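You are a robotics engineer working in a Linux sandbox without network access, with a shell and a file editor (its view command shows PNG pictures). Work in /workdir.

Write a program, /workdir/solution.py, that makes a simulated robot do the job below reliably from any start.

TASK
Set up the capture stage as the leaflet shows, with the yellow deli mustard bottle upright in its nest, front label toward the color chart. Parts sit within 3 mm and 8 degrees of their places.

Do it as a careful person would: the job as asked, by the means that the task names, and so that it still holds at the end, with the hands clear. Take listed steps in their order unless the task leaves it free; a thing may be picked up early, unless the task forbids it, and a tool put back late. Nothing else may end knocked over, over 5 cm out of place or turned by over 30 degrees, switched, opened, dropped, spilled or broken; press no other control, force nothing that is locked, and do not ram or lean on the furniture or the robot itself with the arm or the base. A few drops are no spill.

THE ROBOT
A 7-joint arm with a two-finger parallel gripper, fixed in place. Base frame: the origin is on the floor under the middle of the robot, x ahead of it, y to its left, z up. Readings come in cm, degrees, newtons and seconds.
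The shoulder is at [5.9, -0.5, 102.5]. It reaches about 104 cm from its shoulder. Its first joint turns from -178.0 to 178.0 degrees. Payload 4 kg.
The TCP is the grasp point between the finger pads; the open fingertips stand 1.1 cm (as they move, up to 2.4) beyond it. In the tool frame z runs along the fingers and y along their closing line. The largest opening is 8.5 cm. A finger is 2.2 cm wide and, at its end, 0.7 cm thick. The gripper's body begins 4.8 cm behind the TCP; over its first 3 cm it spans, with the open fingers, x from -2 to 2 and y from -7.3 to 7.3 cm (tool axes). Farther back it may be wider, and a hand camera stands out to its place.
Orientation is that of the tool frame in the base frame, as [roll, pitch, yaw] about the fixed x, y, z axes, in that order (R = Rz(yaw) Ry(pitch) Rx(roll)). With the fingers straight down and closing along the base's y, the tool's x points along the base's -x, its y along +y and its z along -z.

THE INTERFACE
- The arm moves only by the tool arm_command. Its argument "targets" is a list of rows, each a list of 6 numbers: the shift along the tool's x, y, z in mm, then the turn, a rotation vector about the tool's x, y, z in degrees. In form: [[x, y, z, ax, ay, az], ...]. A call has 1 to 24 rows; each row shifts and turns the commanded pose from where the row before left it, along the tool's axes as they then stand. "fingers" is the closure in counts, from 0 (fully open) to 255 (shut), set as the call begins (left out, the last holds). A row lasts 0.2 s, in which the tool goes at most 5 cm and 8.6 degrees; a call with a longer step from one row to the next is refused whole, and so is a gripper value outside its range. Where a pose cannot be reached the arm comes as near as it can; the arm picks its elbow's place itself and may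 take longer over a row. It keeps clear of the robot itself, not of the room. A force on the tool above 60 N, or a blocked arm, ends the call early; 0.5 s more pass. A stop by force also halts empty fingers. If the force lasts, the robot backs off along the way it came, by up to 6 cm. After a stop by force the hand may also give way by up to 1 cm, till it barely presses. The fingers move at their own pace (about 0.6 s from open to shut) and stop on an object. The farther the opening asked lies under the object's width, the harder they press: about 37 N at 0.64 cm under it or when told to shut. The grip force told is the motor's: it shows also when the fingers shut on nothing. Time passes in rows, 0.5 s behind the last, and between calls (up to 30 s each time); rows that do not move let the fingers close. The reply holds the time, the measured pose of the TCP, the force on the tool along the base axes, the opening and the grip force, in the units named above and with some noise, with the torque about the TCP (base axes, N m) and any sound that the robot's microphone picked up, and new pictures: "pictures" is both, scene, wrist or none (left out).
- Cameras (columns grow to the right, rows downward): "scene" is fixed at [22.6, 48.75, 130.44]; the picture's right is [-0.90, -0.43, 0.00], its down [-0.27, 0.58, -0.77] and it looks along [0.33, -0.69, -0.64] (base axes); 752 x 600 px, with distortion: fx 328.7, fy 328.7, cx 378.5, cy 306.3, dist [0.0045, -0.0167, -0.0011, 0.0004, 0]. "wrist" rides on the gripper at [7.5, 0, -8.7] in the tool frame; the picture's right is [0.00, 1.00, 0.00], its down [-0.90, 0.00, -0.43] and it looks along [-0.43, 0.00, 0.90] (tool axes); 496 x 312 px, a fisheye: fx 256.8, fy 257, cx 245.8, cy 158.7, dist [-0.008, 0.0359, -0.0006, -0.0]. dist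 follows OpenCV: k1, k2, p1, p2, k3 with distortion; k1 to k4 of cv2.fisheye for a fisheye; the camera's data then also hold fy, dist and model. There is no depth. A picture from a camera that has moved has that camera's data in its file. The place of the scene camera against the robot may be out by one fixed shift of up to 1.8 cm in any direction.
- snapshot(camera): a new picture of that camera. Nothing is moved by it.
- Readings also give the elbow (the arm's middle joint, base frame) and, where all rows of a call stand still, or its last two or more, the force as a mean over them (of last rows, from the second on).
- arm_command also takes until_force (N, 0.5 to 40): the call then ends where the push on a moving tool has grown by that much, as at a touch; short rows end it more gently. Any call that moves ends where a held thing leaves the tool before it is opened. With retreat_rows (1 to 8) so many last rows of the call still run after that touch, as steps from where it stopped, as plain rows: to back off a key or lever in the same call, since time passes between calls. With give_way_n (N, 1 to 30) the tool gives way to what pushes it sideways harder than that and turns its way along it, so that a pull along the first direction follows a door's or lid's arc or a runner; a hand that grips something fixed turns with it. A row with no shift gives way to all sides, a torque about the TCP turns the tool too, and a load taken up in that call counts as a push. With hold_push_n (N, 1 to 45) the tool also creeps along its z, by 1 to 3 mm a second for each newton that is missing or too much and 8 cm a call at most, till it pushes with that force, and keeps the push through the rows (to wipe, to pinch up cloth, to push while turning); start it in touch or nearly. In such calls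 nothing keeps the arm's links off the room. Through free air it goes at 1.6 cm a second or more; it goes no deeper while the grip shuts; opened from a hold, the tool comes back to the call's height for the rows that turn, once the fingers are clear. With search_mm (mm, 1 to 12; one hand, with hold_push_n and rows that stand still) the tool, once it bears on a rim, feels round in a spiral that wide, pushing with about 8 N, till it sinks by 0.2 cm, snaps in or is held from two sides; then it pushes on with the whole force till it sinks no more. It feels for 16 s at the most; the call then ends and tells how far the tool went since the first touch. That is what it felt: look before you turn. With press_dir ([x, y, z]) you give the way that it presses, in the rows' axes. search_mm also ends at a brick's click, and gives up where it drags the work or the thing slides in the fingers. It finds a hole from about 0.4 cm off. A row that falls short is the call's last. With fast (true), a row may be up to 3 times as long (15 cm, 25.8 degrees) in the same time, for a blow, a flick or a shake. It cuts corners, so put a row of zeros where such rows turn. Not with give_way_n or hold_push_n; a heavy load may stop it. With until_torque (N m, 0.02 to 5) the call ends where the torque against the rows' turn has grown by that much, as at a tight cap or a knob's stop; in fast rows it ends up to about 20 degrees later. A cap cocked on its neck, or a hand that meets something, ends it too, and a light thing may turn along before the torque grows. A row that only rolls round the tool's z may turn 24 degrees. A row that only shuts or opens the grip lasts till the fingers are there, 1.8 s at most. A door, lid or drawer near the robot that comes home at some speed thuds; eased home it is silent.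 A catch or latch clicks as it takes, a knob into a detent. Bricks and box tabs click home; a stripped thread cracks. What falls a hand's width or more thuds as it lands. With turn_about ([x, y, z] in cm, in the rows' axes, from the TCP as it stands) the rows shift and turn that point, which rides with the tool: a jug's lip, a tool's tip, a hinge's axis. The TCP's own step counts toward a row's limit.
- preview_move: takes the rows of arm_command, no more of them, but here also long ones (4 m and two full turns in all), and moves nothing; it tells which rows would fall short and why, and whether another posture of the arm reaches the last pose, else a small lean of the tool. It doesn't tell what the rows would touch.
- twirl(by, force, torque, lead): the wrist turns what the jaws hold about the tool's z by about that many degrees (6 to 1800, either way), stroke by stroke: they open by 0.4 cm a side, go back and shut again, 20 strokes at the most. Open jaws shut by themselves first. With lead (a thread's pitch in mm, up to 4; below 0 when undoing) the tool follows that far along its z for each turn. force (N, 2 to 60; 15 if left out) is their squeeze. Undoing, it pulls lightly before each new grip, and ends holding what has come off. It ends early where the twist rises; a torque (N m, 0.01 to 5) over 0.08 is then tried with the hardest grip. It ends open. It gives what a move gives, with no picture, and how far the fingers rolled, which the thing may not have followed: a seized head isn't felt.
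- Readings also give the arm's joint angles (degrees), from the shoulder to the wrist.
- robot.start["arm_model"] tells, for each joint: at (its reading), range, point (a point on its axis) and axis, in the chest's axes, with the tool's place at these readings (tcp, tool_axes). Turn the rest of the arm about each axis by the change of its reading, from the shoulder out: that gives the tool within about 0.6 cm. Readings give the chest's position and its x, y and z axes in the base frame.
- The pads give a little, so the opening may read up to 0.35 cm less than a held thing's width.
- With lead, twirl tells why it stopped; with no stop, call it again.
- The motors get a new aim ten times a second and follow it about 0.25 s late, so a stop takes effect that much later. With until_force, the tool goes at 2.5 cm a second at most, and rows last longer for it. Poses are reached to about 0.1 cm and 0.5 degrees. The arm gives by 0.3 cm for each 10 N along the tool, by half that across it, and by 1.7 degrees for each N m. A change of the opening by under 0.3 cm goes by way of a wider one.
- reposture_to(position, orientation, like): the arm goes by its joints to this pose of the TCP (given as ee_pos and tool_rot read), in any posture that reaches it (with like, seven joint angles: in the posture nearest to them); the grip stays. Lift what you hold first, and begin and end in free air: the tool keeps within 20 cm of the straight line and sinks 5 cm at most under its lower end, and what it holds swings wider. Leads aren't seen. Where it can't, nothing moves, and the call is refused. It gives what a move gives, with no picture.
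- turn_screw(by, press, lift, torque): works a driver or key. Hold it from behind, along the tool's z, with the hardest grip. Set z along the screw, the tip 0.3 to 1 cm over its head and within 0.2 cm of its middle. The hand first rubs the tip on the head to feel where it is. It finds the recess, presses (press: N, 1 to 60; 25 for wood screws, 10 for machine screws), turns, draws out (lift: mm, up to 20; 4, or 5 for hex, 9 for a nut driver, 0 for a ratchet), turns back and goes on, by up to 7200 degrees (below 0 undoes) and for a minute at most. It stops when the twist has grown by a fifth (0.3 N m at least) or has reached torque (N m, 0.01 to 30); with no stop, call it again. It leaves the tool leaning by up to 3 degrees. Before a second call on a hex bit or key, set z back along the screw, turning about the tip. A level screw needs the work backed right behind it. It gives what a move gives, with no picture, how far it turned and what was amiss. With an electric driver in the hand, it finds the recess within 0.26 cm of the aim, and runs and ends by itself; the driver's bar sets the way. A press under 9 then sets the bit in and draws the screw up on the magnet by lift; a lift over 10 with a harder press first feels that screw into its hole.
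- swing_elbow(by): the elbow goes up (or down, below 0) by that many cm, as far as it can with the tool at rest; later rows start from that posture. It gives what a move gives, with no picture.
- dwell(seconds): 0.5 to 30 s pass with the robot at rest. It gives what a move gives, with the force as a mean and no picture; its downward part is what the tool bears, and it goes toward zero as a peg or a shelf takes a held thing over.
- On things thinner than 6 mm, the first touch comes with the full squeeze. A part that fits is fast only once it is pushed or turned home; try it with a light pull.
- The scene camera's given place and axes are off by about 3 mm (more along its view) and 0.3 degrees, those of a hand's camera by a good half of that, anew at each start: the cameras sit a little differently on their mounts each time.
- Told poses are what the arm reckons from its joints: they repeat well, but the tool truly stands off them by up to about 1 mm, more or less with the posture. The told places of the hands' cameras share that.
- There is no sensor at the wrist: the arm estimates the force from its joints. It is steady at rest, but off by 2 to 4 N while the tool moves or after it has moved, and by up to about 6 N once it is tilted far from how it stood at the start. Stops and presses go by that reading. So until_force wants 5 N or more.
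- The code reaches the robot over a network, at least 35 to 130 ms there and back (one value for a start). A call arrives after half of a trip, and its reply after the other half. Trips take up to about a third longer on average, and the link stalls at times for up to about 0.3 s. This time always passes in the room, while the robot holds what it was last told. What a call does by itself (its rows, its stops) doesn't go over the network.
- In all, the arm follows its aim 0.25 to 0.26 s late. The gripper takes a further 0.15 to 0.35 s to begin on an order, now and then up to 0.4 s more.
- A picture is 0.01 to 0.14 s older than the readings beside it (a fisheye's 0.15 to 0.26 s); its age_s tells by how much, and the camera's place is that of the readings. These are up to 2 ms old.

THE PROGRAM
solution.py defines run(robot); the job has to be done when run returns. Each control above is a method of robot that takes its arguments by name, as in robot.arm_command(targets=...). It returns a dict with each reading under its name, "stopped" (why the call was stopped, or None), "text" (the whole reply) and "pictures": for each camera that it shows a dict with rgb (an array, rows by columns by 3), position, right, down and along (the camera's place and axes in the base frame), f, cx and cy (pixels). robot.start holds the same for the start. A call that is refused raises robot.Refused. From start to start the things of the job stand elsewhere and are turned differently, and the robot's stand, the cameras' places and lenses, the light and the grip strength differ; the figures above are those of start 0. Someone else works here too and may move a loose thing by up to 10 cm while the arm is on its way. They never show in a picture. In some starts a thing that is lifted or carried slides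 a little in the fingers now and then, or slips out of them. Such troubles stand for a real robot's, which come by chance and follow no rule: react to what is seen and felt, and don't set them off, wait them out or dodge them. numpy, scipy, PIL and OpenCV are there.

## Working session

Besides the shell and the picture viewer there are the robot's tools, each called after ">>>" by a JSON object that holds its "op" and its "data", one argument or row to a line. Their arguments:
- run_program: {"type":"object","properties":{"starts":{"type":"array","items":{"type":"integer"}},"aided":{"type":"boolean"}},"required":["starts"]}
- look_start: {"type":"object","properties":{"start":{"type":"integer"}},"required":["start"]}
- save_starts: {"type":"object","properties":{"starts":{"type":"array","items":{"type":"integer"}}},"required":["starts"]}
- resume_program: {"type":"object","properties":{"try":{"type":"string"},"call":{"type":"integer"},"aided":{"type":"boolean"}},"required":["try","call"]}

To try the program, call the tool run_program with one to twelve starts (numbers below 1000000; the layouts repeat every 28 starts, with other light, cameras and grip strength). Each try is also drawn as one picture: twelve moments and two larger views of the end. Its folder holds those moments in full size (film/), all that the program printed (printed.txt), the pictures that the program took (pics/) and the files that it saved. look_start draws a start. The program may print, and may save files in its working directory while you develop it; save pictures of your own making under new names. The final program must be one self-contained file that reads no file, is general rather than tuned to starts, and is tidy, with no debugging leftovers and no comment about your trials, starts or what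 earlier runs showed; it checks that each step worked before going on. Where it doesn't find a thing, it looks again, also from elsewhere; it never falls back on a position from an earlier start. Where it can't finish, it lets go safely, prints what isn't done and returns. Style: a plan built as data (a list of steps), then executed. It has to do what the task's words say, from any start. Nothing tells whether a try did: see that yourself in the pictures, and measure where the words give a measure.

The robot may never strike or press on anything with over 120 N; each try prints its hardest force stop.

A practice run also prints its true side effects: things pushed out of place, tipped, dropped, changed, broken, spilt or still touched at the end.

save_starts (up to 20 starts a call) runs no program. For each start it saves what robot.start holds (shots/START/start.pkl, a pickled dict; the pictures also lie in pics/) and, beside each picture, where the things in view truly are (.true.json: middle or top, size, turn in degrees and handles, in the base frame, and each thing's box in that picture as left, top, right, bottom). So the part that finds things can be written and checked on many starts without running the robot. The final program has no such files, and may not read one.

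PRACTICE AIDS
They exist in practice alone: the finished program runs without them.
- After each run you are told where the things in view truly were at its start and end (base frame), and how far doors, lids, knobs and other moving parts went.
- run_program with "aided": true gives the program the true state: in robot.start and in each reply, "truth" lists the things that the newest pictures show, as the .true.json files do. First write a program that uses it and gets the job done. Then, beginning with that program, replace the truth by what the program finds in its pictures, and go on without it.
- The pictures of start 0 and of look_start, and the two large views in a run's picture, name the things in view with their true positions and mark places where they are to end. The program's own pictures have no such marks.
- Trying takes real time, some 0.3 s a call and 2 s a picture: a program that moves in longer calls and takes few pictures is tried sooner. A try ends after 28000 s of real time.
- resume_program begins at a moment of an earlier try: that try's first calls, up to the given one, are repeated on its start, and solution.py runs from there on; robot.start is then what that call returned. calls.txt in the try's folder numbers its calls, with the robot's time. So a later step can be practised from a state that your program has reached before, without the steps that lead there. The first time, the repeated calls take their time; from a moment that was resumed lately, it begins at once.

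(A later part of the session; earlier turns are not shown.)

```bash
cd /workdir && cat src/a_geometry.py src/b_things.py
```

```text
"""Sets up the capture stage as its leaflet shows. Lengths are in cm; a pose is a 4 x 4 matrix."""
import collections
import functools
import itertools
from dataclasses import dataclass, field, replace

import cv2
import numpy as np
from scipy import ndimage
from scipy.sparse import coo_matrix
from scipy.sparse.csgraph import dijkstra
from scipy.spatial import ConvexHull, KDTree
from scipy.spatial.transform import Rotation

RIGHT, BACK, UP = np.eye(3)


# ---------------------------------------------------------------- geometry

def shift(x=0.0, y=0.0, z=0.0):
    pose = np.eye(4)
    pose[:3, 3] = x, y, z
    return pose


def turn(x=0.0, y=0.0, z=0.0):
    """The pose of a rotation vector in degrees."""
    pose = np.eye(4)
    pose[:3, :3] = cv2.Rodrigues(np.radians([x, y, z], dtype=float))[0]
    return pose


def inverse(pose):
    back = np.eye(4)
    back[:3, :3] = pose[:3, :3].T
    back[:3, 3] = -pose[:3, 3] @ pose[:3, :3]
    return back


def place(pose, points):
    return np.asarray(points) @ pose[:3, :3].T + pose[:3, 3]


def unit(vectors):
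    return vectors / (np.linalg.norm(vectors, axis=-1, keepdims=True) + 1e-12)


def turn_of(pose):
    """The rotation vector of a pose, in degrees."""
    return Rotation.from_matrix(pose[:3, :3]).as_rotvec(degrees=True)


def angle_between(a, b):
    return np.degrees(np.arccos(np.clip(unit(a) @ unit(b), -1, 1)))


def swing_to(a, b):
    """The least turn that brings the direction a to b."""
    return turn(*unit(np.cross(a, b)) * angle_between(a, b))


def about(point, rotation):
    """The rotation, made about this point."""
    return shift(*point) @ rotation @ shift(*-np.asarray(point))


def heading(vector):
    return np.degrees(np.arctan2(vector[1], vector[0]))


def is_tipped(pose):
    return bool(pose[2, 2] < 0.94)


def wrap(degrees):
    return (degrees + 180) % 360 - 180


class Solid:
    """A convex piece of a thing. Of a smooth piece only the thing's outline shows in a picture."""

    def __init__(self, points, colour=None, smooth=False):
        hull = ConvexHull(points)
        self.colour, self.smooth = colour, smooth
        self.corners = hull.points[hull.vertices]
        self.triangles, self.normals = hull.points[hull.simplices], hull.equations[:, :3]
        _, first, face = np.unique(hull.equations.round(5) + 0.0, axis=0, return_index=True, return_inverse=True)
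        self.planes, face = hull.equations[first], face.ravel()
        edges = [(np.delete(hull.simplices[i], k), (face[i], face[j]))
                 for i, beside in enumerate(hull.neighbors) for k, j in enumerate(beside) if face[i] < face[j]]
        self.edge_ends = hull.points[np.array([ends for ends, _ in edges])]
        self.edge_faces = np.array([faces for _, faces in edges])
        self.creased = np.prod(self.planes[self.edge_faces, :3], axis=1).sum(axis=1) < 0.75
        self.middle = (self.corners.min(axis=0) + self.corners.max(axis=0)) / 2
        self.radius = np.linalg.norm(self.corners - self.middle, axis=1).max()

    def distance(self, points):
        """No more than the true distance of each point; below zero inside."""
        return (points @ self.planes[:, :3].T + self.planes[:, 3]).max(axis=-1)

    def blocks(self, eye, points, reach=1.0, grown=0.0):
        """Which of the rays from the eye meet the piece within `reach` times the way to their point."""
        rays = points - eye
        hit = np.linalg.norm(np.cross(unit(rays), self.middle - eye), axis=1) < self.radius + 2 * grown
        if hit.any():
            slope = rays[hit] @ self.planes[:, :3].T
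            slope[abs(slope) < 1e-9] = 1e-9
            when = (grown - self.planes[:, 3] - self.planes[:, :3] @ eye) / slope
            enters = np.where(slope < 0, when, 0).max(axis=1)
            hit[hit] = enters < np.minimum(np.where(slope > 0, when, np.inf).min(axis=1), reach)
        return hit

    def edges(self, eye, spacing):
        """Points on the edges that face the eye, with their directions and whether they bound the piece."""
        facing = (self.planes[:, :3] @ eye + self.planes[:, 3] > 0)[self.edge_faces]
        bounding = facing[:, 0] != facing[:, 1]
        shown = bounding if self.smooth else bounding | (facing[:, 0] & self.creased)
        start, end = self.edge_ends[shown].transpose(1, 0, 2)
        length = np.linalg.norm(end - start, axis=1)
        ends_at = np.cumsum(length)
        along = np.arange(spacing / 2, ends_at[-1] if len(length) else 0, spacing)
        edge = np.searchsorted(ends_at, along)
        direction = unit(end - start)[edge]
        return end[edge] - direction * (ends_at[edge] - along)[:, None], direction, bounding[shown][edge]

    def surface(self, spacing):
        """Points spread over the faces, with their normals."""
        a, b, c = self.triangles.transpose(1, 0, 2)
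        area = np.cumsum(np.linalg.norm(np.cross(b - a, c - a), axis=1) / 2)
        count = max(4, int(area[-1] / spacing ** 2))
        k = np.arange(count) + 0.5
        face = np.searchsorted(area, k * area[-1] / count)
        u, v = (k * 0.7548777 % 1)[:, None], (k * 0.5698403 % 1)[:, None]
        u, v = np.where(u + v > 1, 1 - u, u), np.where(u + v > 1, 1 - v, v)
        return a[face] + u * (b - a)[face] + v * (c - a)[face], self.normals[face]


def box(xs, ys, zs, **look):
    return Solid(list(itertools.product(xs, ys, zs)), **look)


def ring(a, b, z, power=2.0, sides=24):
    """A level superellipse with the half axes a and b."""
    angle = (np.arange(sides) + 0.5) * 2 * np.pi / sides
    c, s = np.cos(angle), np.sin(angle)
    scale = (abs(c) ** power + abs(s) ** power) ** (-1 / power)
    return np.c_[a * scale * c, b * scale * s, np.full(sides, z)]


def lathe(profile, at=(0, 0), **look):
    return Solid(np.vstack([ring(r, r, z) for r, z in profile]) + [*at, 0], **look)


def ball(radius, height, **look):
    angles = np.radians(np.arange(7.5, 180, 15))
    return lathe(zip(radius * np.sin(angles), height + radius * np.cos(angles)), smooth=True, **look)


# ---------------------------------------------------------------- the things, each with its origin under its middle

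TABLE = 74.0
PLATE = 1.4
CUBE_COLOURS = "red", "green", "blue", "orange"
QUARTERS = 0, 90, 180, 270
ANY_WAY = tuple(range(0, 360, 15))
OTHER_FACES = (90, 0, 0), (-90, 0, 0), (0, 90, 0), (0, -90, 0), (0, 180, 0)


@dataclass
class Hold:
    """A way to grip a part: the point of the pads that lies `bite` behind their tips meets its axis at `height`."""
    width: float
    height: float
    bite: float
    floor: float                                   # the pads stay above this height on the upright part
    headings: tuple                                # of the hand's x about the part's axis
    sides: tuple = (0,)                            # shifts of the pads along the part
    cost: float = 0.0
    tip: tuple = (0, 0, 0)                         # all this holds for the part as if it were turned so about its middle


@dataclass(eq=False)
class Thing:
    """A thing's shape and look, and its pose once it is found."""
    name: str
    solids: list
    symmetry: int = 1                              # equal turns about its axis; 0 when it is round
    prints: list = field(default_factory=list)     # (colour, points, normal): what tells its sides apart
    paints: list = field(default_factory=list)     # the same, for colours that are not those of a whole solid
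    lines: np.ndarray = None                       # rows of point, direction, normal and kind: bright 1, dark -1, border 0
    holds: list = field(default_factory=list)
    flips: tuple = ()                              # turns about its middle that only its prints tell apart
    tips: tuple = ()                               # turns from upright to the other ways in which it can lie
    deck: float = 0.0                              # the height of its top, if other things may stand on it
    pose: np.ndarray = None
    lead: float = 0.0                              # how surely its prints have told which way it faces

    def __post_init__(self):
        self.corners = np.vstack([solid.corners for solid in self.solids])
        self.middle = (self.corners.min(axis=0) + self.corners.max(axis=0)) / 2
        self.radius = np.linalg.norm(self.corners - self.middle, axis=1).max()
        self.probes = np.vstack([0.8 * solid.surface(self.radius / 2)[0] + 0.2 * solid.middle for solid in self.solids])
        centred = (turn(*tip) @ shift(*-self.middle) for tip in self.tips)
        self.lies = [shift(z=-place(pose, self.corners)[:, 2].min()) @ pose for pose in centred]

    def blocks(self, pose, eye, points, reach=1.0, grown=0.0):
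        back = inverse(pose)
        eye, points = place(back, eye), place(back, points)
        hit = np.linalg.norm(np.cross(unit(points - eye), self.middle - eye), axis=1) < self.radius + 2 * grown
        if hit.any():
            hit[hit] = np.any([solid.blocks(eye, points[hit], reach, grown) for solid in self.solids], axis=0)
        return hit

    def distance(self, pose, points):
        points = place(inverse(pose), points)
        return np.min([solid.distance(points) for solid in self.solids], axis=0)


def twins(part, pose):
    """The poses in which the part looks the same."""
    return [pose @ turn(z=angle) for angle in (range(0, 360, 360 // part.symmetry) if part.symmetry else ANY_WAY)]


def patch(xs, ys, zs, count=5):
    """A grid of points within a flat rectangle."""
    return np.array(list(itertools.product(*(np.unique(np.linspace(*span, count)) for span in (xs, ys, zs)))))


def strokes(points, direction, normal, kind):
    return np.hstack([points, np.tile([*direction, *normal, kind], (len(points), 1))])


def square(half, zs, at=(0, 0), **look):
    return box((at[0] - half, at[0] + half), (at[1] - half, at[1] + half), zs, **look)


def make_stage():
    solids = [square(10, (0, PLATE), colour="black"), square(0.9, (PLATE, PLATE + 1.2), (0, -0.5))]
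    prints = [("light", patch((-0.3, 0.3), (-9.1, -8.7), (PLATE, PLATE), 2), UP),
              ("light", patch((-2.2, 2.2), (-8.25, -8.25), (PLATE + 1, PLATE + 1)), UP),
              ("light", patch((-2.2, 2.2), (-7.35, -7.35), (PLATE + 1, PLATE + 1)), UP)]
    for side in (-1, 1):
        solids += [square(0.5, (PLATE, PLATE + 1.1), (7.8 * side, y)) for y in (2.0, -7.8)]
        solids += [lathe([(0.4, PLATE), (0.4, PLATE + 1.7)], (7.8 * side, 8.0), smooth=True),
                   box((-2.6, 2.6), (-7.8 + 0.26 * side, -7.8 + 0.66 * side), (PLATE, PLATE + 1)),
                   box((3.28 * side, 3.67 * side), (-8.45, -7.15), (PLATE, PLATE + 1))]
        prints.append(("light", patch((7.6 * side, 8 * side), (1.8, 2.2), (PLATE + 1.1, PLATE + 1.1), 2), UP))
    across, along = np.meshgrid(2.45 * np.arange(-3, 4), 2.45 * (np.arange(-3, 3)[:, None] + [0.25, 0.5, 0.75]))
    points = np.c_[across.ravel(), along.ravel(), np.full(across.size, PLATE)]
    lines = np.vstack([strokes(points, BACK, UP, 1), strokes(points[:, [1, 0, 2]], RIGHT, UP, 1)])
    return Thing("stage", solids, prints=prints, lines=lines, flips=((0, 0, 90), (0, 0, 180), (0, 0, -90)), deck=PLATE)


def make_riser():
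    def block(*levels):
        return Solid(np.vstack([patch((-half, half), (-half, half), (z, z), 2) for half, z in levels]), colour="metal")
    solids = [block((2.28, 0.05), (2.28, 2.9), (2.18, 3)), block((0.9, 3), (0.9, 3.98), (0.73, 4.15))]
    return Thing("riser", solids, 4, holds=[Hold(4.6, 1.6, 1.0, 0.4, QUARTERS)], tips=OTHER_FACES)


def make_nest():
    solids = [box((-5.25, 5.25), (-2.58, 2.58), (0, 1.6), colour="white")]
    rim = np.array([(3.45, 2.79), (4.45, 2.08), (5.08, 0.9), (5.08, -0.9), (4.45, -2.08), (3.45, -2.79)])
    for end, k in itertools.product((-1, 1), range(len(rim) - 1)):
        outer = rim[k:k + 2] * end
        levels = (outer, 1.6), (outer, 3.1), (outer * [0.924, 0.9], 1.6), (outer * [0.924, 0.9], 2.4)
        solids.append(Solid([(*point, z) for points, z in levels for point in points], colour="white", smooth=True))
    return Thing("nest", solids, 2, holds=[Hold(5.2, 0.9, 0.7, 0.2, (0, 180))], tips=OTHER_FACES)


def make_ball(name, colour):
    solids = [ball(1.9, 7.95, colour=colour), lathe([(0.97, 0), (0.97, 2.9)], colour="black", smooth=True),
              lathe([(0.37, 2.9), (0.37, 6.1)], smooth=True)]
    return Thing(name, solids, 0, holds=[Hold(3.8, 7.95, 1.5, 0, ANY_WAY)], tips=((0, 83.3, 0),))


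def make_cube(colour):
    holds = [Hold(3.0, 1.6, 1.0, 0.35, QUARTERS, (0, -0.6, 0.6, -1.2, 1.2)),
             Hold(3.0, 2.2, 0.6, 1.2, QUARTERS, (0, -0.6, 0.6, -1.2, 1.2), cost=1.5),
             Hold(4.2, 1.7, 1.0, 0.5, (45, 135, 225, 315), (0, -0.3, 0.3), cost=2)]
    socket = ring(0.55, 0.55, 0, 8, 12)
    prints = [(f"smooth {colour}", socket + 3 * UP, UP), (f"patterned {colour}", socket, -UP)]
    for side in map(lambda angle: turn(z=angle), QUARTERS):
        prints.append((f"not {colour}", place(side, patch((1.5, 1.5), (-0.5, 0.5), (1.1, 2.1), 3)), side[:3, 0]))
    return Thing(f"{colour} cube", [square(1.475, (0.025, 2.975), colour=colour)], 4, prints, holds=holds,
                 flips=OTHER_FACES, tips=OTHER_FACES)


def make_bottle():
    def body(*levels):
        return Solid(np.vstack([ring(a, b, z, 2.6, 32) for a, b, z in levels]), colour="yellow", smooth=True)
    waist = 4.15, 2.52, 6.2
    solids = [body((4.04, 2.3, 0), (4.53, 2.75, 0.5), (4.61, 2.8, 1.8), (4.47, 2.72, 3.5), waist),
              body(waist, (4.57, 2.75, 10.3), (4.41, 2.64, 12), (3.96, 2.4, 13.2), (2.95, 1.92, 14.3), (1.9, 1.62, 14.9)),
              lathe([(1.85, 15.1), (1.9, 16.2)], colour="yellow", smooth=True),
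              lathe([(1.22, 16.2), (1.24, 16.7), (0.45, 18.6)], colour="yellow", smooth=True)]
    prints = [("not yellow", patch((-1.6, 1.6), (-2.6, -2.6), (6.4, 9.8)), -BACK),
              ("yellow", patch((-1.6, 1.6), (2.6, 2.6), (6.4, 9.8)), BACK)]
    return Thing("bottle", solids, prints=prints, holds=[Hold(3.66, 15.65, 0.7, 14.85, ANY_WAY)],
                 flips=((0, 0, 180),), tips=OTHER_FACES[:2])


def make_chart():
    def face(xs, zs):
        return np.array(list(itertools.product(xs, [-0.2], zs)))
    columns, rows = 1.45 * np.arange(-1.5, 2), 3.0 + 1.2 * np.arange(-1, 2)
    xs, zs = np.add.outer(columns, [-0.45, -0.15, 0.15, 0.45]).ravel(), np.add.outer(rows, [-0.3, 0, 0.3]).ravel()
    lines = np.vstack([strokes(face((-1.45, 0, 1.45), zs), UP, -BACK, -1), strokes(face(xs, (2.4, 3.6)), RIGHT, -BACK, -1),
                       strokes(face((-2.82, 2.82), zs[3:]), UP, -BACK, 0), strokes(face(xs[:12], [1.26]), RIGHT, -BACK, 0)])
    paints = [("colourful", np.vstack([face(xs[1::2], zs[3:6]), face(xs[[5, 6, 13, 14]], zs[6:])]), -BACK),
              ("grey", face(xs[:12:2], zs[:3]), -BACK),
              ("blank", patch((-2.6, 2.6), (0.2, 0.2), (0.9, 4.1), 6), BACK)]
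    return Thing("chart", [box((-3.16, 3.16), (-0.2, 0.2), (0.03, 4.97), colour="ink")], prints=paints, paints=paints, lines=lines,
                 holds=[Hold(6.4, 3.4, 1.3, 1.6, (90, 270), (0, -0.5, 0.5)),
                        *(Hold(6.4, height, 1.0, 0.3, (90, 270), cost=2) for height in (1.3, 2.2)),
                        *(Hold(5.0, height, 1.0, -np.inf, (90, 270), cost=3, tip=(0, 90, 0)) for height in (1, 2.5, 4))],
                 flips=((0, 0, 180), (0, 180, 0), (180, 0, 0)), tips=OTHER_FACES)


def make_rest():
    return Thing("parts rest", [box((-11, 11), (-3.5, 3.5), (0, 0.9), colour="wood")], 2, deck=0.9)


def make_board():
    return Thing("marker board", [box((-11, 11), (-8, 8), (0, 0.4), colour="plain")], 2, deck=0.4)


def make_leaflet():
    def prism(outline, **look):
        return Solid([(x, y, z) for x in (-21, 21) for y, z in outline], smooth=True, **look)
    return Thing("leaflet", [prism([(0, 0), (3.06, 6), (18, 6), (19.3, 0)], colour="plain"),
                             prism([(3.06, 6), (13.5, 26.5), (18, 6)])])


@functools.lru_cache
def make_hand(opening, with_camera=True):
    """The gripper and the wrist behind it, in the tool frame."""
    inward, drop = (8.5 - opening) / 2, finger_drop(opening)
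    solids = [box((-3, 3), (-3.75, 3.75), (-10, -7.5)), box((-1.5, 1.5), (-2, 2), (-7.5, -4.9)),
              lathe([(3.8, -9.9), (4.6, -17), (4.6, -26)]), lathe([(4.6, -26), (7, -29), (7, -36)]),
              box((-5.4, -3.2), (-1.7, 1.7), (-12, -8.3)),
              box((3.5, 7.3), (-4.5, 4.5), (-16.5, -13.5))]
    if with_camera:
        solids.append(Solid([*place(LENS, patch((-1.4, 1.4), (-1.4, 1.4), (-2.6, 0.1), 2)), (3.7, 0, -12.5)]))
    for side in (-1, 1):
        def link(half, outline):
            return Solid([(x, side * y, z) for x in (-half, half) for y, z in outline])
        pad, joint = opening / 2, (6.82 - inward, drop - 4.0)
        solids += [link(1.1, [(pad, drop + 1.1), (pad + 0.75, drop + 1.1), (pad + 1.3, drop + 0.45),
                              (pad + 1.3, drop - 2.64), (pad, drop - 2.64)]),
                   link(1.95, [(0.8, -7.4), (1.8, -8.2), (pad + 1.35, drop - 3.6), (pad + 1.2, drop - 2.8),
                               (pad + 0.3, drop - 2.8)]),
                   link(1.4, [(pad + 1.3, drop - 1.8), (joint[0] + 0.45, joint[1] + 0.5), (joint[0] + 0.65, joint[1] - 0.2),
                              (6.85 - 0.2 * inward, 0.5 * inward - 9), (3, -9), (pad + 0.8, drop - 3.3)])]
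    return Thing("hand", solids)


def finger_drop(opening):
    """How far the fingers advance as they close."""
    return np.sqrt(5.75 ** 2 - (opening / 2 - 0.55) ** 2) - 4.4


DOWN = turn(x=180)
LENS = shift(7.53, 0, -8.65) @ turn(y=-25.5) @ turn(z=90)
```

```bash
cd /workdir && cat src/c_vision.py
```

```text
# ---------------------------------------------------------------- seeing

# log(red / green) and log(blue / green) against the table top, and how widely they scatter
TINTS = [("table", 0, 0, 0.04), ("plain", 0.11, -0.13, 0.04), ("wood", 0.31, -0.5, 0.06),
         ("yellow", 0.22, -0.9, 0.15), ("yellow", 0.3, -1.45, 0.2), ("orange", 0.55, -0.55, 0.11), ("orange", 0.7, -1.1, 0.18),
         ("red", 0.85, -0.16, 0.17), ("red", 1.4, -0.2, 0.25), ("green", -0.42, -0.48, 0.14), ("green", -0.9, -0.8, 0.25),
         ("blue", -0.22, 0.32, 0.1), ("blue", -0.6, 0.55, 0.2)]
WORK_AREA = (28, 104), (-52, 82)
CELL = 0.5
PROP = 0.8                                         # a part this near to another thing may rest on it
FREE = np.array([1.5, 1.5, 1.5, 20, 20, 20])       # the play of a pose that nothing is known of, in cm and degrees


def cells_of(area):
    return np.stack(np.meshgrid(*(np.arange(*span, CELL) for span in area), [0], indexing="ij"), -1)[:, :, 0]


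CELLS = cells_of(WORK_AREA)


def cell_of(points):
    index = ((points[:, :2] - CELLS[0, 0, :2]) / CELL).round().astype(int)
    return tuple(np.clip(index, 0, np.array(CELLS.shape[:2]) - 1).T)


def sample(image, pixels):
    pixels = np.asarray(pixels, np.float32)
    flat = pixels.reshape(-1, 2)
    rows = np.pad(flat, ((0, 1024 - len(flat) % 1024), (0, 0))).reshape(-1, 1024, 2)
    values = cv2.remap(image, rows, None, cv2.INTER_LINEAR, borderMode=cv2.BORDER_REPLICATE)
    return values.reshape(-1, *image.shape[2:])[:len(flat)].reshape(*pixels.shape[:-1], *image.shape[2:])


def ramp(values, start, end):
    return np.clip((values - start) / (end - start), 0, 1)


class View:
    """A picture of the wrist camera. `covers` are the (thing, pose) pairs that ride with the camera and hide the room."""

    def __init__(self, picture, mount, covers, table_colour=None):
        self.lens, self.covers = picture, covers
        u, _, v = np.linalg.svd(np.array([picture["right"], picture["down"], picture["along"]]).T)
        self.told = shift(*picture["position"])
        self.told[:3, :3] = u @ v
        self.pose = self.told @ mount
        rgb = cv2.GaussianBlur(picture["rgb"].astype(np.float32), (0, 0), 0.6)
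        logs = np.log(rgb + 8)
        self.table_colour = self.find_table_colour(logs) if table_colour is None else table_colour
        red, green, blue = rgb.transpose(2, 0, 1) / np.exp(self.table_colour.mean())
        self.shades = np.dstack([(red + green + blue) / 3, 1.5 * (red - green), 1.5 * blue - 0.75 * (red + green)])
        self.colours = self.sort_colours(logs - self.table_colour, ramp(rgb, 235, 250))

    @property
    def eye(self):
        return self.pose[:3, 3]

    def pixels(self, points):
        x, y, z = np.moveaxis((points - self.eye) @ self.pose[:3, :3], -1, 0)
        off_axis = np.hypot(x, y) + 1e-9
        angle = np.minimum(np.arctan2(off_axis, z), 1.5)
        scale = angle * np.polyval([*self.lens["dist"][3::-1], 1], angle ** 2) / off_axis
        return np.stack([self.lens["f"] * scale * x + self.lens["cx"], self.lens["fy"] * scale * y + self.lens["cy"]], -1)

    def frames(self, pixels):
        return np.all((pixels > 3) & (pixels < np.array(self.lens["rgb"].shape[1::-1]) - 4), axis=-1)

    def sees(self, points, others=(), but=None):
        seen = self.frames(self.pixels(points))
        for thing, pose in [*self.covers, *((thing, thing.pose) for thing in others)]:
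            if thing is not but and seen.any():
                grown = 0.15 if thing.name == "hand" else -0.03
                seen[seen] = ~thing.blocks(pose, self.eye, points[seen], 1.0, grown)
        return seen

    def find_table_colour(self, logs):
        """The table top is the bluest wide surface."""
        points = patch((40, 90), (-30, 60), (TABLE, TABLE), 60)
        colours = sample(logs, self.pixels(points[self.sees(points)]))
        colours = colours[colours[:, 1] > np.percentile(colours[:, 1], 80) - 0.7]
        blueness = colours[:, 2] - colours[:, 0]
        return np.median(colours[abs(blueness - np.percentile(blueness, 80)) < 0.05], axis=0)

    @staticmethod
    def sort_colours(logs, clipped):
        """For each colour, a picture of how much each pixel belongs to it. Where red is clipped, it may be redder."""
        light, redness, blueness = logs.mean(axis=2), logs[..., 0] - logs[..., 1], logs[..., 2] - logs[..., 1]
        warm = np.maximum(ramp(redness, 0.11, 0.21), ramp(blueness, -0.25, -0.38))
        colours = collections.defaultdict(float)
        for more in 0, 0.25, 0.45:
            odds = collections.defaultdict(float)
            for name, a, b, width in TINTS:
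                odds[name] += np.exp(-np.hypot(redness + more * warm * clipped[..., 0] - a, blueness - b) / width) / width ** 2
            total = sum(odds.values())
            colours.update({name: np.maximum(colours[name], value / total) for name, value in odds.items()})
        plain, table, lit = np.maximum(colours["plain"], clipped.min(axis=2)), colours["table"], ramp(light, -0.8, -0.5)
        busy = ramp(cv2.GaussianBlur(abs(light - cv2.GaussianBlur(light, (0, 0), 1.5)), (0, 0), 1.2), 0.02, 0.05)
        colours.update(plain=plain, black=(plain + table) * (1 - lit), metal=plain * ramp(light, -1.0, -0.6), shiny=busy,
                       matt=plain * ramp(light, -1.2, -0.7) * (1 - busy), white=plain * ramp(light, -0.7, -0.1),
                       colourful=1 - plain - table, grey=plain + table * (1 - lit),
                       ink=1 - (table + colours["wood"]) * lit, blank=(1 - lit) * (1 - busy),
                       light=ramp(light, -0.9, -0.2), dark=1 - lit, bare=table * ramp(light, -1.3, -0.8))
        for name in *CUBE_COLOURS, "yellow":
            own = colours[name]
            colours.update({f"smooth {name}": own * (1 - busy), f"patterned {name}": own * busy, f"not {name}": 1 - own})
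        return {name: np.uint8(255 * np.clip(share, 0, 1)) for name, share in colours.items()}

    def colour(self, name):
        return self.colours[name] / np.float32(255)

    def paint(self, picture, points, value):
        """Fills the outline of a convex piece in a picture of this view."""
        pixels = self.pixels(points)
        if self.frames(pixels).any():
            cv2.fillConvexPoly(picture, cv2.convexHull(pixels.round().astype(np.int32)), value)

    def clear_of(self, covers, margin):
        """A mask of the pixels that these (thing, pose) pairs do not cover."""
        clear = np.pad(np.ones(np.array(self.shades.shape[:2]) - 2, np.uint8), 1)
        for thing, pose in covers:
            for solid in thing.solids:
                self.paint(clear, place(pose, solid.corners), 0)
        return cv2.erode(clear, np.ones((2 * margin + 1,) * 2)).astype(np.float32)

    def news(self, colours, others, table_top):
        """A picture for each colour: up to 1 where it shows and nothing known explains it, down to -1 where all is as known."""
        kinds, lines = np.zeros((2, *self.shades.shape[:2]), np.uint8)
        expected = [0, self.colour("bare")]
        self.paint(kinds, table_top, 1)
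        for deck in (other for other in others if other.deck):
            for solid in deck.solids:
                self.paint(kinds, place(deck.pose, solid.corners), len(expected) * (solid is deck.solids[0]))
            expected.append(self.colour(deck.solids[0].colour.replace("black", "dark")))
            for line in [] if deck.lines is None else deck.lines:
                self.paint(lines, place(deck.pose, line[:3] + np.outer((-2.3, 0, 2.3), line[3:6])), 1)
        expected = np.where(cv2.dilate(lines, np.ones((5, 5))), 1 - self.colour("blank"), np.choose(kinds, expected))
        clear = (kinds > 0) * (cv2.morphologyEx(kinds, cv2.MORPH_GRADIENT, np.ones((5, 5))) == 0) * self.clear_of(self.covers, 3)
        clear *= self.clear_of([(other, other.pose) for other in others if not other.deck], 2)
        news = np.float32([np.maximum(self.colour(colour) - expected, -0.6) * clear for colour in colours])
        return ndimage.gaussian_filter(news, (0, 1, 1))

    def marks(self, thing, pose, reach, others):
        """Seeks the thing's edges and lines within `reach` pixels.

        Gives their points, how many pixels each moves per cm, how far off it was found and how clearly."""
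        eye = place(inverse(pose), self.eye)
        points, directions = outline(thing, eye, 3 * np.linalg.norm(eye - thing.middle) / self.lens["f"])
        kinds = np.zeros(len(points))
        if thing.lines is not None:
            at, along, normals, kind = np.hsplit(thing.lines, [3, 6, 9])
            shown = ((unit(eye - at) * normals).sum(axis=1) > 0.25) & ~thing.blocks(np.eye(4), eye, at + 0.02 * normals)
            points, directions, kinds = np.r_[points, at[shown]], np.r_[directions, along[shown]], np.r_[kinds, kind[shown, 0]]
        points, directions = place(pose, points), directions @ pose[:3, :3].T
        seen = self.sees(points, others, thing)
        points, directions, kinds = points[seen], directions[seen], kinds[seen, None]
        pixels = self.pixels(points)
        moves = np.stack([self.pixels(points + step) - pixels for step in 0.01 * np.eye(3)], axis=-1) / 0.01
        along = unit(np.einsum("nij,nj->ni", moves, directions))
        across = along[:, ::-1] * [1, -1]
        offsets = np.arange(-reach - 2.5, reach + 2.6, 0.5)
        cuts = pixels[:, None] + offsets[:, None] * across[:, None]
        profile = np.mean([sample(self.shades, cuts + side * along[:, None]) for side in (-1.2, 0, 1.2)], axis=0)
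        ridge = profile[:, 4:-4, 0] - (profile[:, :-8, 0] + profile[:, 8:, 0]) / 2
        response = np.where(kinds, kinds * ridge, np.linalg.norm(profile[:, 5:-3] - profile[:, 3:-5], axis=2))
        before, here, after, offsets = response[:, :-2], response[:, 1:-1], response[:, 2:], offsets[5:-5]
        clarity = np.where((here >= before) & (here >= after) & (here > 0.015), here / (abs(here) + 0.06), 0)
        best = np.arange(len(points)), (clarity * np.exp(-(offsets / reach) ** 2)).argmax(axis=1)
        found = offsets + 0.25 * np.clip((before - after) / np.minimum(before - 2 * here + after, -1e-9), -1, 1)
        return points, np.einsum("ni,nij->nj", across, moves), found[best], clarity[best] * np.where(kinds[:, 0] > 0, 4, 1)

    def shows(self, thing, pose, colour, points, normals, others):
        """How much each of the thing's points that is in sight has this colour."""
        eye = place(inverse(pose), self.eye)
        faces_eye = (unit(eye - points) * normals).sum(axis=1) > 0.4
        points = (points + 0.03 * normals)[faces_eye & keeps_colour(colour, normals @ pose[2, :3])]
        points = place(pose, points[~thing.blocks(np.eye(4), eye, points, 0.98)])
        return sample(self.colours[colour], self.pixels(points[self.sees(points, others, thing)])) / 255


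def outline(thing, eye, spacing):
    """Points and directions of the thing's edges that show from the eye, in the thing's frame."""
    found = []
    for solid in thing.solids:
        points, directions, _ = solid.edges(eye, spacing)
        outward = unit(np.cross(directions, points - eye))
        outward *= np.sign(((points - solid.middle) * outward).sum(axis=1, keepdims=True))
        shown = np.ones(len(points), bool)
        for other in thing.solids:
            if other is solid:
                continue
            if solid.smooth and other.smooth:
                shown &= ~other.blocks(eye, points + 0.02 * outward, np.inf)
            else:
                shown &= ~other.blocks(eye, points, 0.999, -0.005)
        found.append(np.hstack([points, directions])[shown])
    return np.hsplit(np.vstack(found), 2)


@functools.lru_cache
def skin(thing):
    """Points and normals on the thing's surface, by colour."""
    found = {}
    for solid in thing.solids:
        if solid.colour:
            found.setdefault(solid.colour, []).append(np.hstack(solid.surface(min(solid.radius / 4, thing.radius / 6))))
    for colour, points, normal in thing.paints:
        found.setdefault(colour, []).append(np.hstack([points, np.tile(normal, (len(points), 1))]))
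    return {colour: np.hsplit(np.vstack(parts), 2) for colour, parts in found.items()}


def keeps_colour(colour, rise):
    """Metal faces mirror the table unless their normals rise."""
    return (rise > 0.5) | (colour != "metal")


def sensitivity(frame, points, gradients):
    """Pixels per cm and per degree as the points are moved along and turned about the frame's axes."""
    return np.hstack([gradients @ frame[:3, :3], np.radians(np.cross(points - frame[:3, 3], gradients) @ frame[:3, :3])])


def solve(rows, offsets, weights, spread, so_far, tolerance):
    """A least squares step that heeds outliers little and keeps the sum of the steps near its `spread`."""
    prior, step = 1 / np.maximum(spread, 1e-4) ** 2, np.zeros(len(spread))
    for _ in range(8):
        heed = weights / (1 + ((offsets - rows @ step) / tolerance) ** 2)
        step = np.linalg.solve(rows.T @ (rows * heed[:, None]) + np.diag(prior), rows.T @ (heed * offsets) - prior * so_far)
    return step


def fit(thing, pose, views, others, spread, frame=None, reaches=(6, 4, 2.5, 1.5)):
    """Moves the pose till the thing's edges lie on those in the pictures; `spread` is its play in the frame's axes."""
    frame = shift(*place(pose, thing.middle)) if frame is None else frame
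    first, moved = pose, np.zeros(6)
    for reach in reaches:
        points, gradients, offsets, weights = map(np.concatenate, zip(*(view.marks(thing, pose, reach, others) for view in views)))
        weights = weights * 30 * len(views) / (weights.sum() + 30 * len(views))    # neighbouring points err alike
        moved += solve(sensitivity(frame @ shift(*moved[:3]), points, gradients), offsets, weights, spread, moved, reach / 3)
        pose = frame @ shift(*moved[:3]) @ turn(*moved[3:]) @ inverse(frame) @ first
    return pose


def calibrate(stage, views, others):
    """Fits the stage's pose and the camera's seat on its mount together; gives that seat."""
    spread = np.array([2, 2, 0.01, 0, 0, 10, 0.2, 0.2, 0.2, 0.2, 0.2, 0.2])
    first, moved = stage.pose, np.zeros(12)
    for reach in (5, 4, 2.5, 1.5, 1.5):
        rows, offsets, weights = [], [], []
        for view in views:
            points, gradients, offset, weight = view.marks(stage, stage.pose, reach, others)
            rows.append(np.hstack([sensitivity(stage.pose, points, gradients), -sensitivity(view.pose, points, gradients)]))
            offsets.append(offset)
            weights.append(weight)
        moved += solve(np.vstack(rows), np.concatenate(offsets), np.concatenate(weights), spread, moved, reach / 4)
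        stage.pose, mount = first @ shift(*moved[:3]) @ turn(*moved[3:6]), shift(*moved[6:9]) @ turn(*moved[9:])
        for view in views:
            view.pose = view.told @ mount
    return mount


def edge_votes(thing, pose, view, others):
    """The points of the thing's edges at this pose and, from 0 to 1, how well the view shows each."""
    points, _, offsets, weights = view.marks(thing, pose, 2.5, others)
    single = np.ones(len(points), bool)
    single[KDTree(view.pixels(points)).query_pairs(1.5, output_type="ndarray")[:, 1]] = False
    return points[single], (np.minimum(2 * weights, 1) * ramp(abs(offsets), 2, 0.7))[single]


def colour_vote(thing, pose, views, others):
    """From 0 to 1, how well the pictures show the worst of the thing's colours. Mere ink counts only for lack of others."""
    shown = {colour: np.concatenate([view.shows(thing, pose, colour, *surface, others) for view in views])
             for colour, surface in skin(thing).items()}
    means = {colour: values.mean() for colour, values in shown.items() if len(values) > 3}
    ink = means.pop("ink", 0)
    return np.sqrt(max(min(means.values(), default=0.5 * ink), 0))


def showing_through(thing, pose, views, others):
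    """From 0 to 1, how well the pictures show the stage's grid where the thing would hide it."""
    hidden = [0.0] * 3
    for other, view in itertools.product(others, views):
        if other.deck and other.lines is not None and other.distance(other.pose, place(pose, thing.middle)) < thing.radius:
            points, votes = edge_votes(other, other.pose, view, others)
            hidden += list(votes[thing.blocks(pose, view.eye, points, 1.0, -0.1)])
    return np.mean(hidden)


def likeness(thing, pose, views, others):
    """From 0 to 1, how well the pictures show the thing's edges and colours at this pose."""
    votes = np.concatenate([edge_votes(thing, pose, view, others)[1] for view in views])
    like = votes.sum() / (len(votes) + 3) * colour_vote(thing, pose, views, others)
    if like and "blank" in skin(thing):
        like *= ramp(showing_through(thing, pose, views, others), 0.75, 0.45)
    return like


def facing(thing, pose, views, others, head_start):
    """Of the turns that look alike in outline, the one that fits the thing's prints best, and its lead over the next.

    In doubt it is the one nearest to how the thing was before, or else the most upright."""
    def agreement(pose):
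        shown = np.concatenate([view.shows(thing, pose, colour, points, normal, others)
                                for view in views for colour, points, normal in thing.prints])
        return shown.sum() / (len(shown) + 5)
    poses = [pose, *(pose @ about(thing.middle, turn(*flip)) for flip in thing.flips)]
    scores = np.array([agreement(pose) for pose in poses])
    scores[0] += head_start
    before = np.diag([0, 0, 2]) if thing.pose is None else thing.pose[:3, :3]
    best = (scores + [0.02 * np.sum(pose[:3, :3] * before) for pose in poses]).argmax()
    return poses[best], max(scores[best] - np.delete(scores, best).max(), 0)


def gap_to_others(thing, pose, others):
    """How near the thing at this pose comes to another; below zero where it reaches into one or lies under one."""
    points = place(pose, np.vstack([thing.middle, *(points for points, _ in skin(thing).values())]))
    return min((other.distance(other.pose, np.r_[points, points + 0.6 * UP]).min() for other in others), default=np.inf)


def nearest_lie(thing, pose):
    """The way of lying squarely that is nearest to the pose, and the angle between the two."""
    lie = max([np.eye(4), *thing.lies], key=lambda lie: lie[2, :3] @ pose[2, :3])
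    return lie, angle_between(lie[2, :3], pose[2, :3])


def is_possible(thing, pose, others):
    """Whether a part can be at this pose: not within anything, and leaning only if it has something to lean on."""
    apart, sunk = gap_to_others(thing, pose, others), TABLE - place(pose, thing.corners)[:, 2].min()
    return apart > -0.45 and sunk < 0.55 and (apart < PROP or nearest_lie(thing, pose)[1] < 3)


class Survey:
    """What some views show over the table, or over an area of a table surveyed before, as level layers of cells."""

    def __init__(self, views, table=None, area=WORK_AREA):
        self.views, self.layers, self.whole = views, {}, table or self
        self.cells = cells_of(area)
        self.clear = [view.clear_of(view.covers, 3) for view in views]
        self.bare = self.layer("table", TABLE) > 0.6
        if table:
            self.table_top = table.table_top[cell_of(self.cells.reshape(-1, 3))].reshape(self.bare.shape)
        else:
            wide = np.argwhere(ndimage.binary_opening(self.bare, np.ones((7, 7))))[:, ::-1].astype(np.int32)
            top = cv2.fillConvexPoly(np.zeros(self.bare.shape, np.uint8), cv2.convexHull(wide), 1)
            self.table_top = cv2.erode(top, np.ones((5, 5)))
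        self.in_reach = (self.table_top > 0) & (np.linalg.norm((self.cells - SHOULDER)[..., :2], axis=-1) < 92)

    def layer(self, colour, height):
        """How much of the colour the views show at each cell at this height."""
        if height not in self.layers:
            pixels = [view.pixels(self.cells + height * UP).astype(np.float32) for view in self.views]
            self.layers[height] = [(at, sample(clear, at)) for at, clear in zip(pixels, self.clear)]
        if (colour, height) not in self.layers:
            shown = sum(sample(view.colour(colour), at) * clear for view, (at, clear) in zip(self.views, self.layers[height]))
            self.layers[colour, height] = shown / (sum(clear for _, clear in self.layers[height]) + 0.2)
        return self.layers[colour, height]

    def candidates(self, thing, lie, count, others, yaws=None):
        """The likeliest poses of the thing in this lie: its colours where it is, and not just beside it."""
        probes = []
        for colour, (points, normals) in skin(thing).items():
            normals = normals @ lie[:3, :3].T
            inside = place(lie, points)[(normals[:, 2] > -0.3) & keeps_colour(colour, normals[:, 2])]
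            beside = (place(lie, points) + min(0.7 * thing.radius, 1.3) * unit(normals * [1, 1, 0]))[abs(normals[:, 2]) < 0.6]
            beside = beside[thing.distance(lie, beside) > 0.6]
            for group, sign in (inside, 1), (beside, -0.8):
                group = group[::len(group) // 50 + 1]
                probes += [(colour, point, sign / len(group)) for point in group]
        if yaws is None:
            upright = lie[2, 2] > 0.99
            span = 360 if thing.paints or not upright else {0: 1, 1: 180}.get(thing.symmetry) or 360 / thing.symmetry
            yaws = np.arange(0, span, min(15, 70 / thing.radius))
        level = max(1, round(thing.radius / 6))
        margin = int(thing.radius / CELL * 2) + 6
        keys = [(colour, TABLE + level * round((point[2] - TABLE) / level)) for colour, point, _ in probes]
        padded = {key: np.pad(self.layer(*key), margin, mode="edge") for key in set(keys)}
        rows, columns = self.cells.shape[:2]
        scores = np.zeros((len(yaws), rows, columns), np.float32)
        for score, yaw in zip(scores, yaws):
            steps = (place(turn(z=yaw), [point for _, point, _ in probes])[:, :2] / CELL).round().astype(int) + margin
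            for key, (i, j), (_, _, weight) in zip(keys, steps, probes):
                score += np.float32(weight) * padded[key][i:i + rows, j:j + columns]
        best = scores.max(axis=0) / len({colour for colour, _, _ in probes})
        where = self.in_reach if thing.holds else self.table_top > 0
        peaks = np.argwhere((best == ndimage.maximum_filter(best, 7)) & where & (best > 0.05))
        peaks = sorted(map(tuple, peaks), key=lambda peak: -best[peak])
        finds = ((best[i, j], shift(*self.cells[i, j]) @ turn(z=yaws[scores[:, i, j].argmax()]) @ lie) for i, j in peaks)
        taken = [other for other in others if not (other.deck and thing.holds)]
        free = (find for find in finds if all(other.distance(other.pose, place(find[1], thing.middle)) > 0.5 for other in taken))
        return list(itertools.islice(free, count))

    def evidence(self, colours, others, heights):
        """The views' mean news by colour, cell and height."""
        evidence = np.zeros((len(colours), *self.bare.shape, len(heights)), np.float32)
        for view in self.views:
            pictures = view.news(colours, others, CELLS[self.whole.table_top > 0] + TABLE * UP)
            for k, height in enumerate(heights):
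                pixels = view.pixels(self.cells + height * UP)
                evidence[..., k] += [sample(picture, pixels) for picture in pictures]
        return evidence / len(self.views)

    def landings(self, thing, others, count):
        """The poses, in any attitude on the table or on other things, in which the thing best explains the views."""
        groups = [points[::len(points) // 24 + 1] for points, _ in skin(thing).values()]
        corners = thing.corners[::len(thing.corners) // 24 + 1]
        points = np.vstack([*groups, corners]) - thing.middle
        kinds = np.concatenate([np.full(len(group), k) for k, group in enumerate(groups)])
        weights = 1 / np.bincount(kinds)[kinds] / len(groups)
        step = max(CELL, thing.radius / 8)
        evidence = self.evidence(list(skin(thing)), others, TABLE + np.arange(0, 2 * thing.radius + 7, step))
        floor = ndimage.minimum_filter(Room(others).heights, 3)
        chance = ndimage.gaussian_filter(np.maximum(evidence, 0).sum(axis=0), 1).max(axis=2) ** 4 * self.in_reach + 1e-12
        random = np.random.default_rng(len(self.views))

        def dropped(spots, attitudes):
            turned = (attitudes.as_matrix() @ points.T).transpose(0, 2, 1) + spots[:, None] * [1, 1, 0]
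            lift = (floor[cell_of(turned.reshape(-1, 3))].reshape(len(spots), -1) - turned[..., 2]).max(axis=1)
            index = (turned[:, :len(kinds)] + (lift - TABLE)[:, None, None] * UP - self.cells[0, 0]) / [CELL, CELL, step]
            index = np.clip(index.round().astype(int), 0, np.array(evidence.shape[1:]) - 1)
            return evidence[(kinds, *index.transpose(2, 0, 1))] @ weights, np.c_[spots[:, :2], lift]

        def distinct(scores, spots, attitudes, count):
            """The best few of which no two are alike."""
            order = np.argsort(-scores)[:1500]
            axes, kept = attitudes[order].as_matrix()[:, :, 2 * (not thing.symmetry):], []
            left = np.ones(len(order), bool)
            while left.any() and len(kept) < count:
                k = left.argmax()
                kept.append(order[k])
                left &= ((np.linalg.norm(spots[order] - spots[order[k]], axis=1) > 2)
                         | (abs((axes * axes[k]).sum(axis=1)).min(axis=1) < 0.93))
            return kept

        spots = random.choice(self.cells.reshape(-1, 3), 12000, p=chance.ravel() / chance.sum(dtype=float))
        spots, attitudes = spots + random.normal(0, thing.radius / 4, spots.shape), Rotation.random(len(spots), random)
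        scores, spots = dropped(spots, attitudes)
        for play in 1, 0.7, 0.5, 0.3, 0.2:
            parents = np.repeat(distinct(scores, spots, attitudes, 60), 100)
            changes = random.normal(0, play, (len(parents), 6)) * (np.arange(len(parents)) % 100 > 0)[:, None]
            attitudes = Rotation.from_rotvec(0.3 * changes[:, 3:]) * attitudes[parents]
            scores, spots = dropped(spots[parents] + changes[:, :3], attitudes)
        return [shift(*spots[k]) @ turn(*attitudes[k].as_rotvec(degrees=True)) @ shift(*-thing.middle)
                for k in distinct(scores, spots, attitudes, count) if scores[k] > 0.03]

    def best(self, thing, others, yaws=None):
        """The likeness and the pose of the best find of the thing: upright, else lying, else in any attitude."""
        views, finds = self.views, [(0.0, 0.0, None)]

        def judge(pose):
            pose = settle(thing, pose, views, others)
            like = likeness(thing, pose, views, others)
            if thing.holds:
                in_sight = max(view.sees(place(pose, thing.probes), others).mean() for view in views)
                like *= ramp(in_sight, 0.3, 0.6) * is_possible(thing, pose, others)
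            return like, pose

        def found():
            return max(finds, key=lambda find: find[1] and find[0])

        for lie in [np.eye(4), *thing.lies]:
            for score, rough in self.candidates(thing, shift(z=TABLE) @ lie, 6, others, yaws):
                if score + 0.85 < found()[0]:
                    break
                for twist in (0, -25, 25) if thing.radius < 11 and (thing.symmetry or lie[2, 2] < 0.9) else (0,):
                    like, pose = judge(about(place(rough, thing.middle), turn(z=twist)) @ rough)
                    finds.append((like + score, like, pose))
                    if not 0.2 < like < 0.75:
                        break
            if found()[1] > 0.7:
                break
        _, like, pose = found()
        if thing.holds and len(views) > 1 and like < 0.7:
            for rough in self.landings(thing, others, 10):
                rough = fit(thing, rough, views, others, FREE / 2, reaches=(8, 6, 4, 3, 2))
                for flip in ((0, 0, 0), *thing.flips) if thing.paints else ((0, 0, 0),):
                    other_like, other_pose = judge(rough @ about(thing.middle, turn(*flip)))
                    if other_like > like + 0.04:
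                        like, pose = other_like, other_pose
        return like, pose


def ground(point, things):
    """The height of what lies under the point."""
    decks = [thing.deck for thing in things
             if thing.deck and thing.solids[0].distance(place(inverse(thing.pose), point) * [1, 1, 0] + 0.1 * UP) < 0]
    return TABLE + max(decks, default=0)


def unrolled(thing, pose):
    """A round thing that is tipped is taken as rolled so that its y is level."""
    return pose @ turn(z=heading(-pose[2])) if not thing.symmetry and pose[2, 2] < 0.9999 else pose


def settle(thing, pose, views, others):
    """Fits the pose of a thing that rests on something: squarely, if it nearly does, or else as it is seen."""
    pose = unrolled(thing, pose)
    lie, lean = nearest_lie(thing, pose)
    middle, height = place(pose, thing.middle), place(lie, thing.middle)[2]
    if (lean > 3 or middle[2] - height > ground(middle, others) + 0.5) and gap_to_others(thing, pose, others) < PROP:
        return unrolled(thing, fit(thing, pose, views, others, np.array([1, 1, 0.15, 3, 3, 10])))
    pose = about(middle, swing_to(pose[:3, :3] @ lie[2, :3], UP)) @ pose
    spread = np.array([1, 1, 0, 0, 0, 10 if thing.symmetry or lie[2, 2] < 0.9 else 0])
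    for reaches in (16, 11, 8) if thing.radius > 20 else (7, 5), (5, 3, 2, 1.5):
        middle = place(pose, thing.middle)
        pose = shift(z=(TABLE if thing.radius > 11 else ground(middle, others)) + height - middle[2]) @ pose
        pose = fit(thing, pose, views, others, spread, reaches=reaches)
    return pose
```

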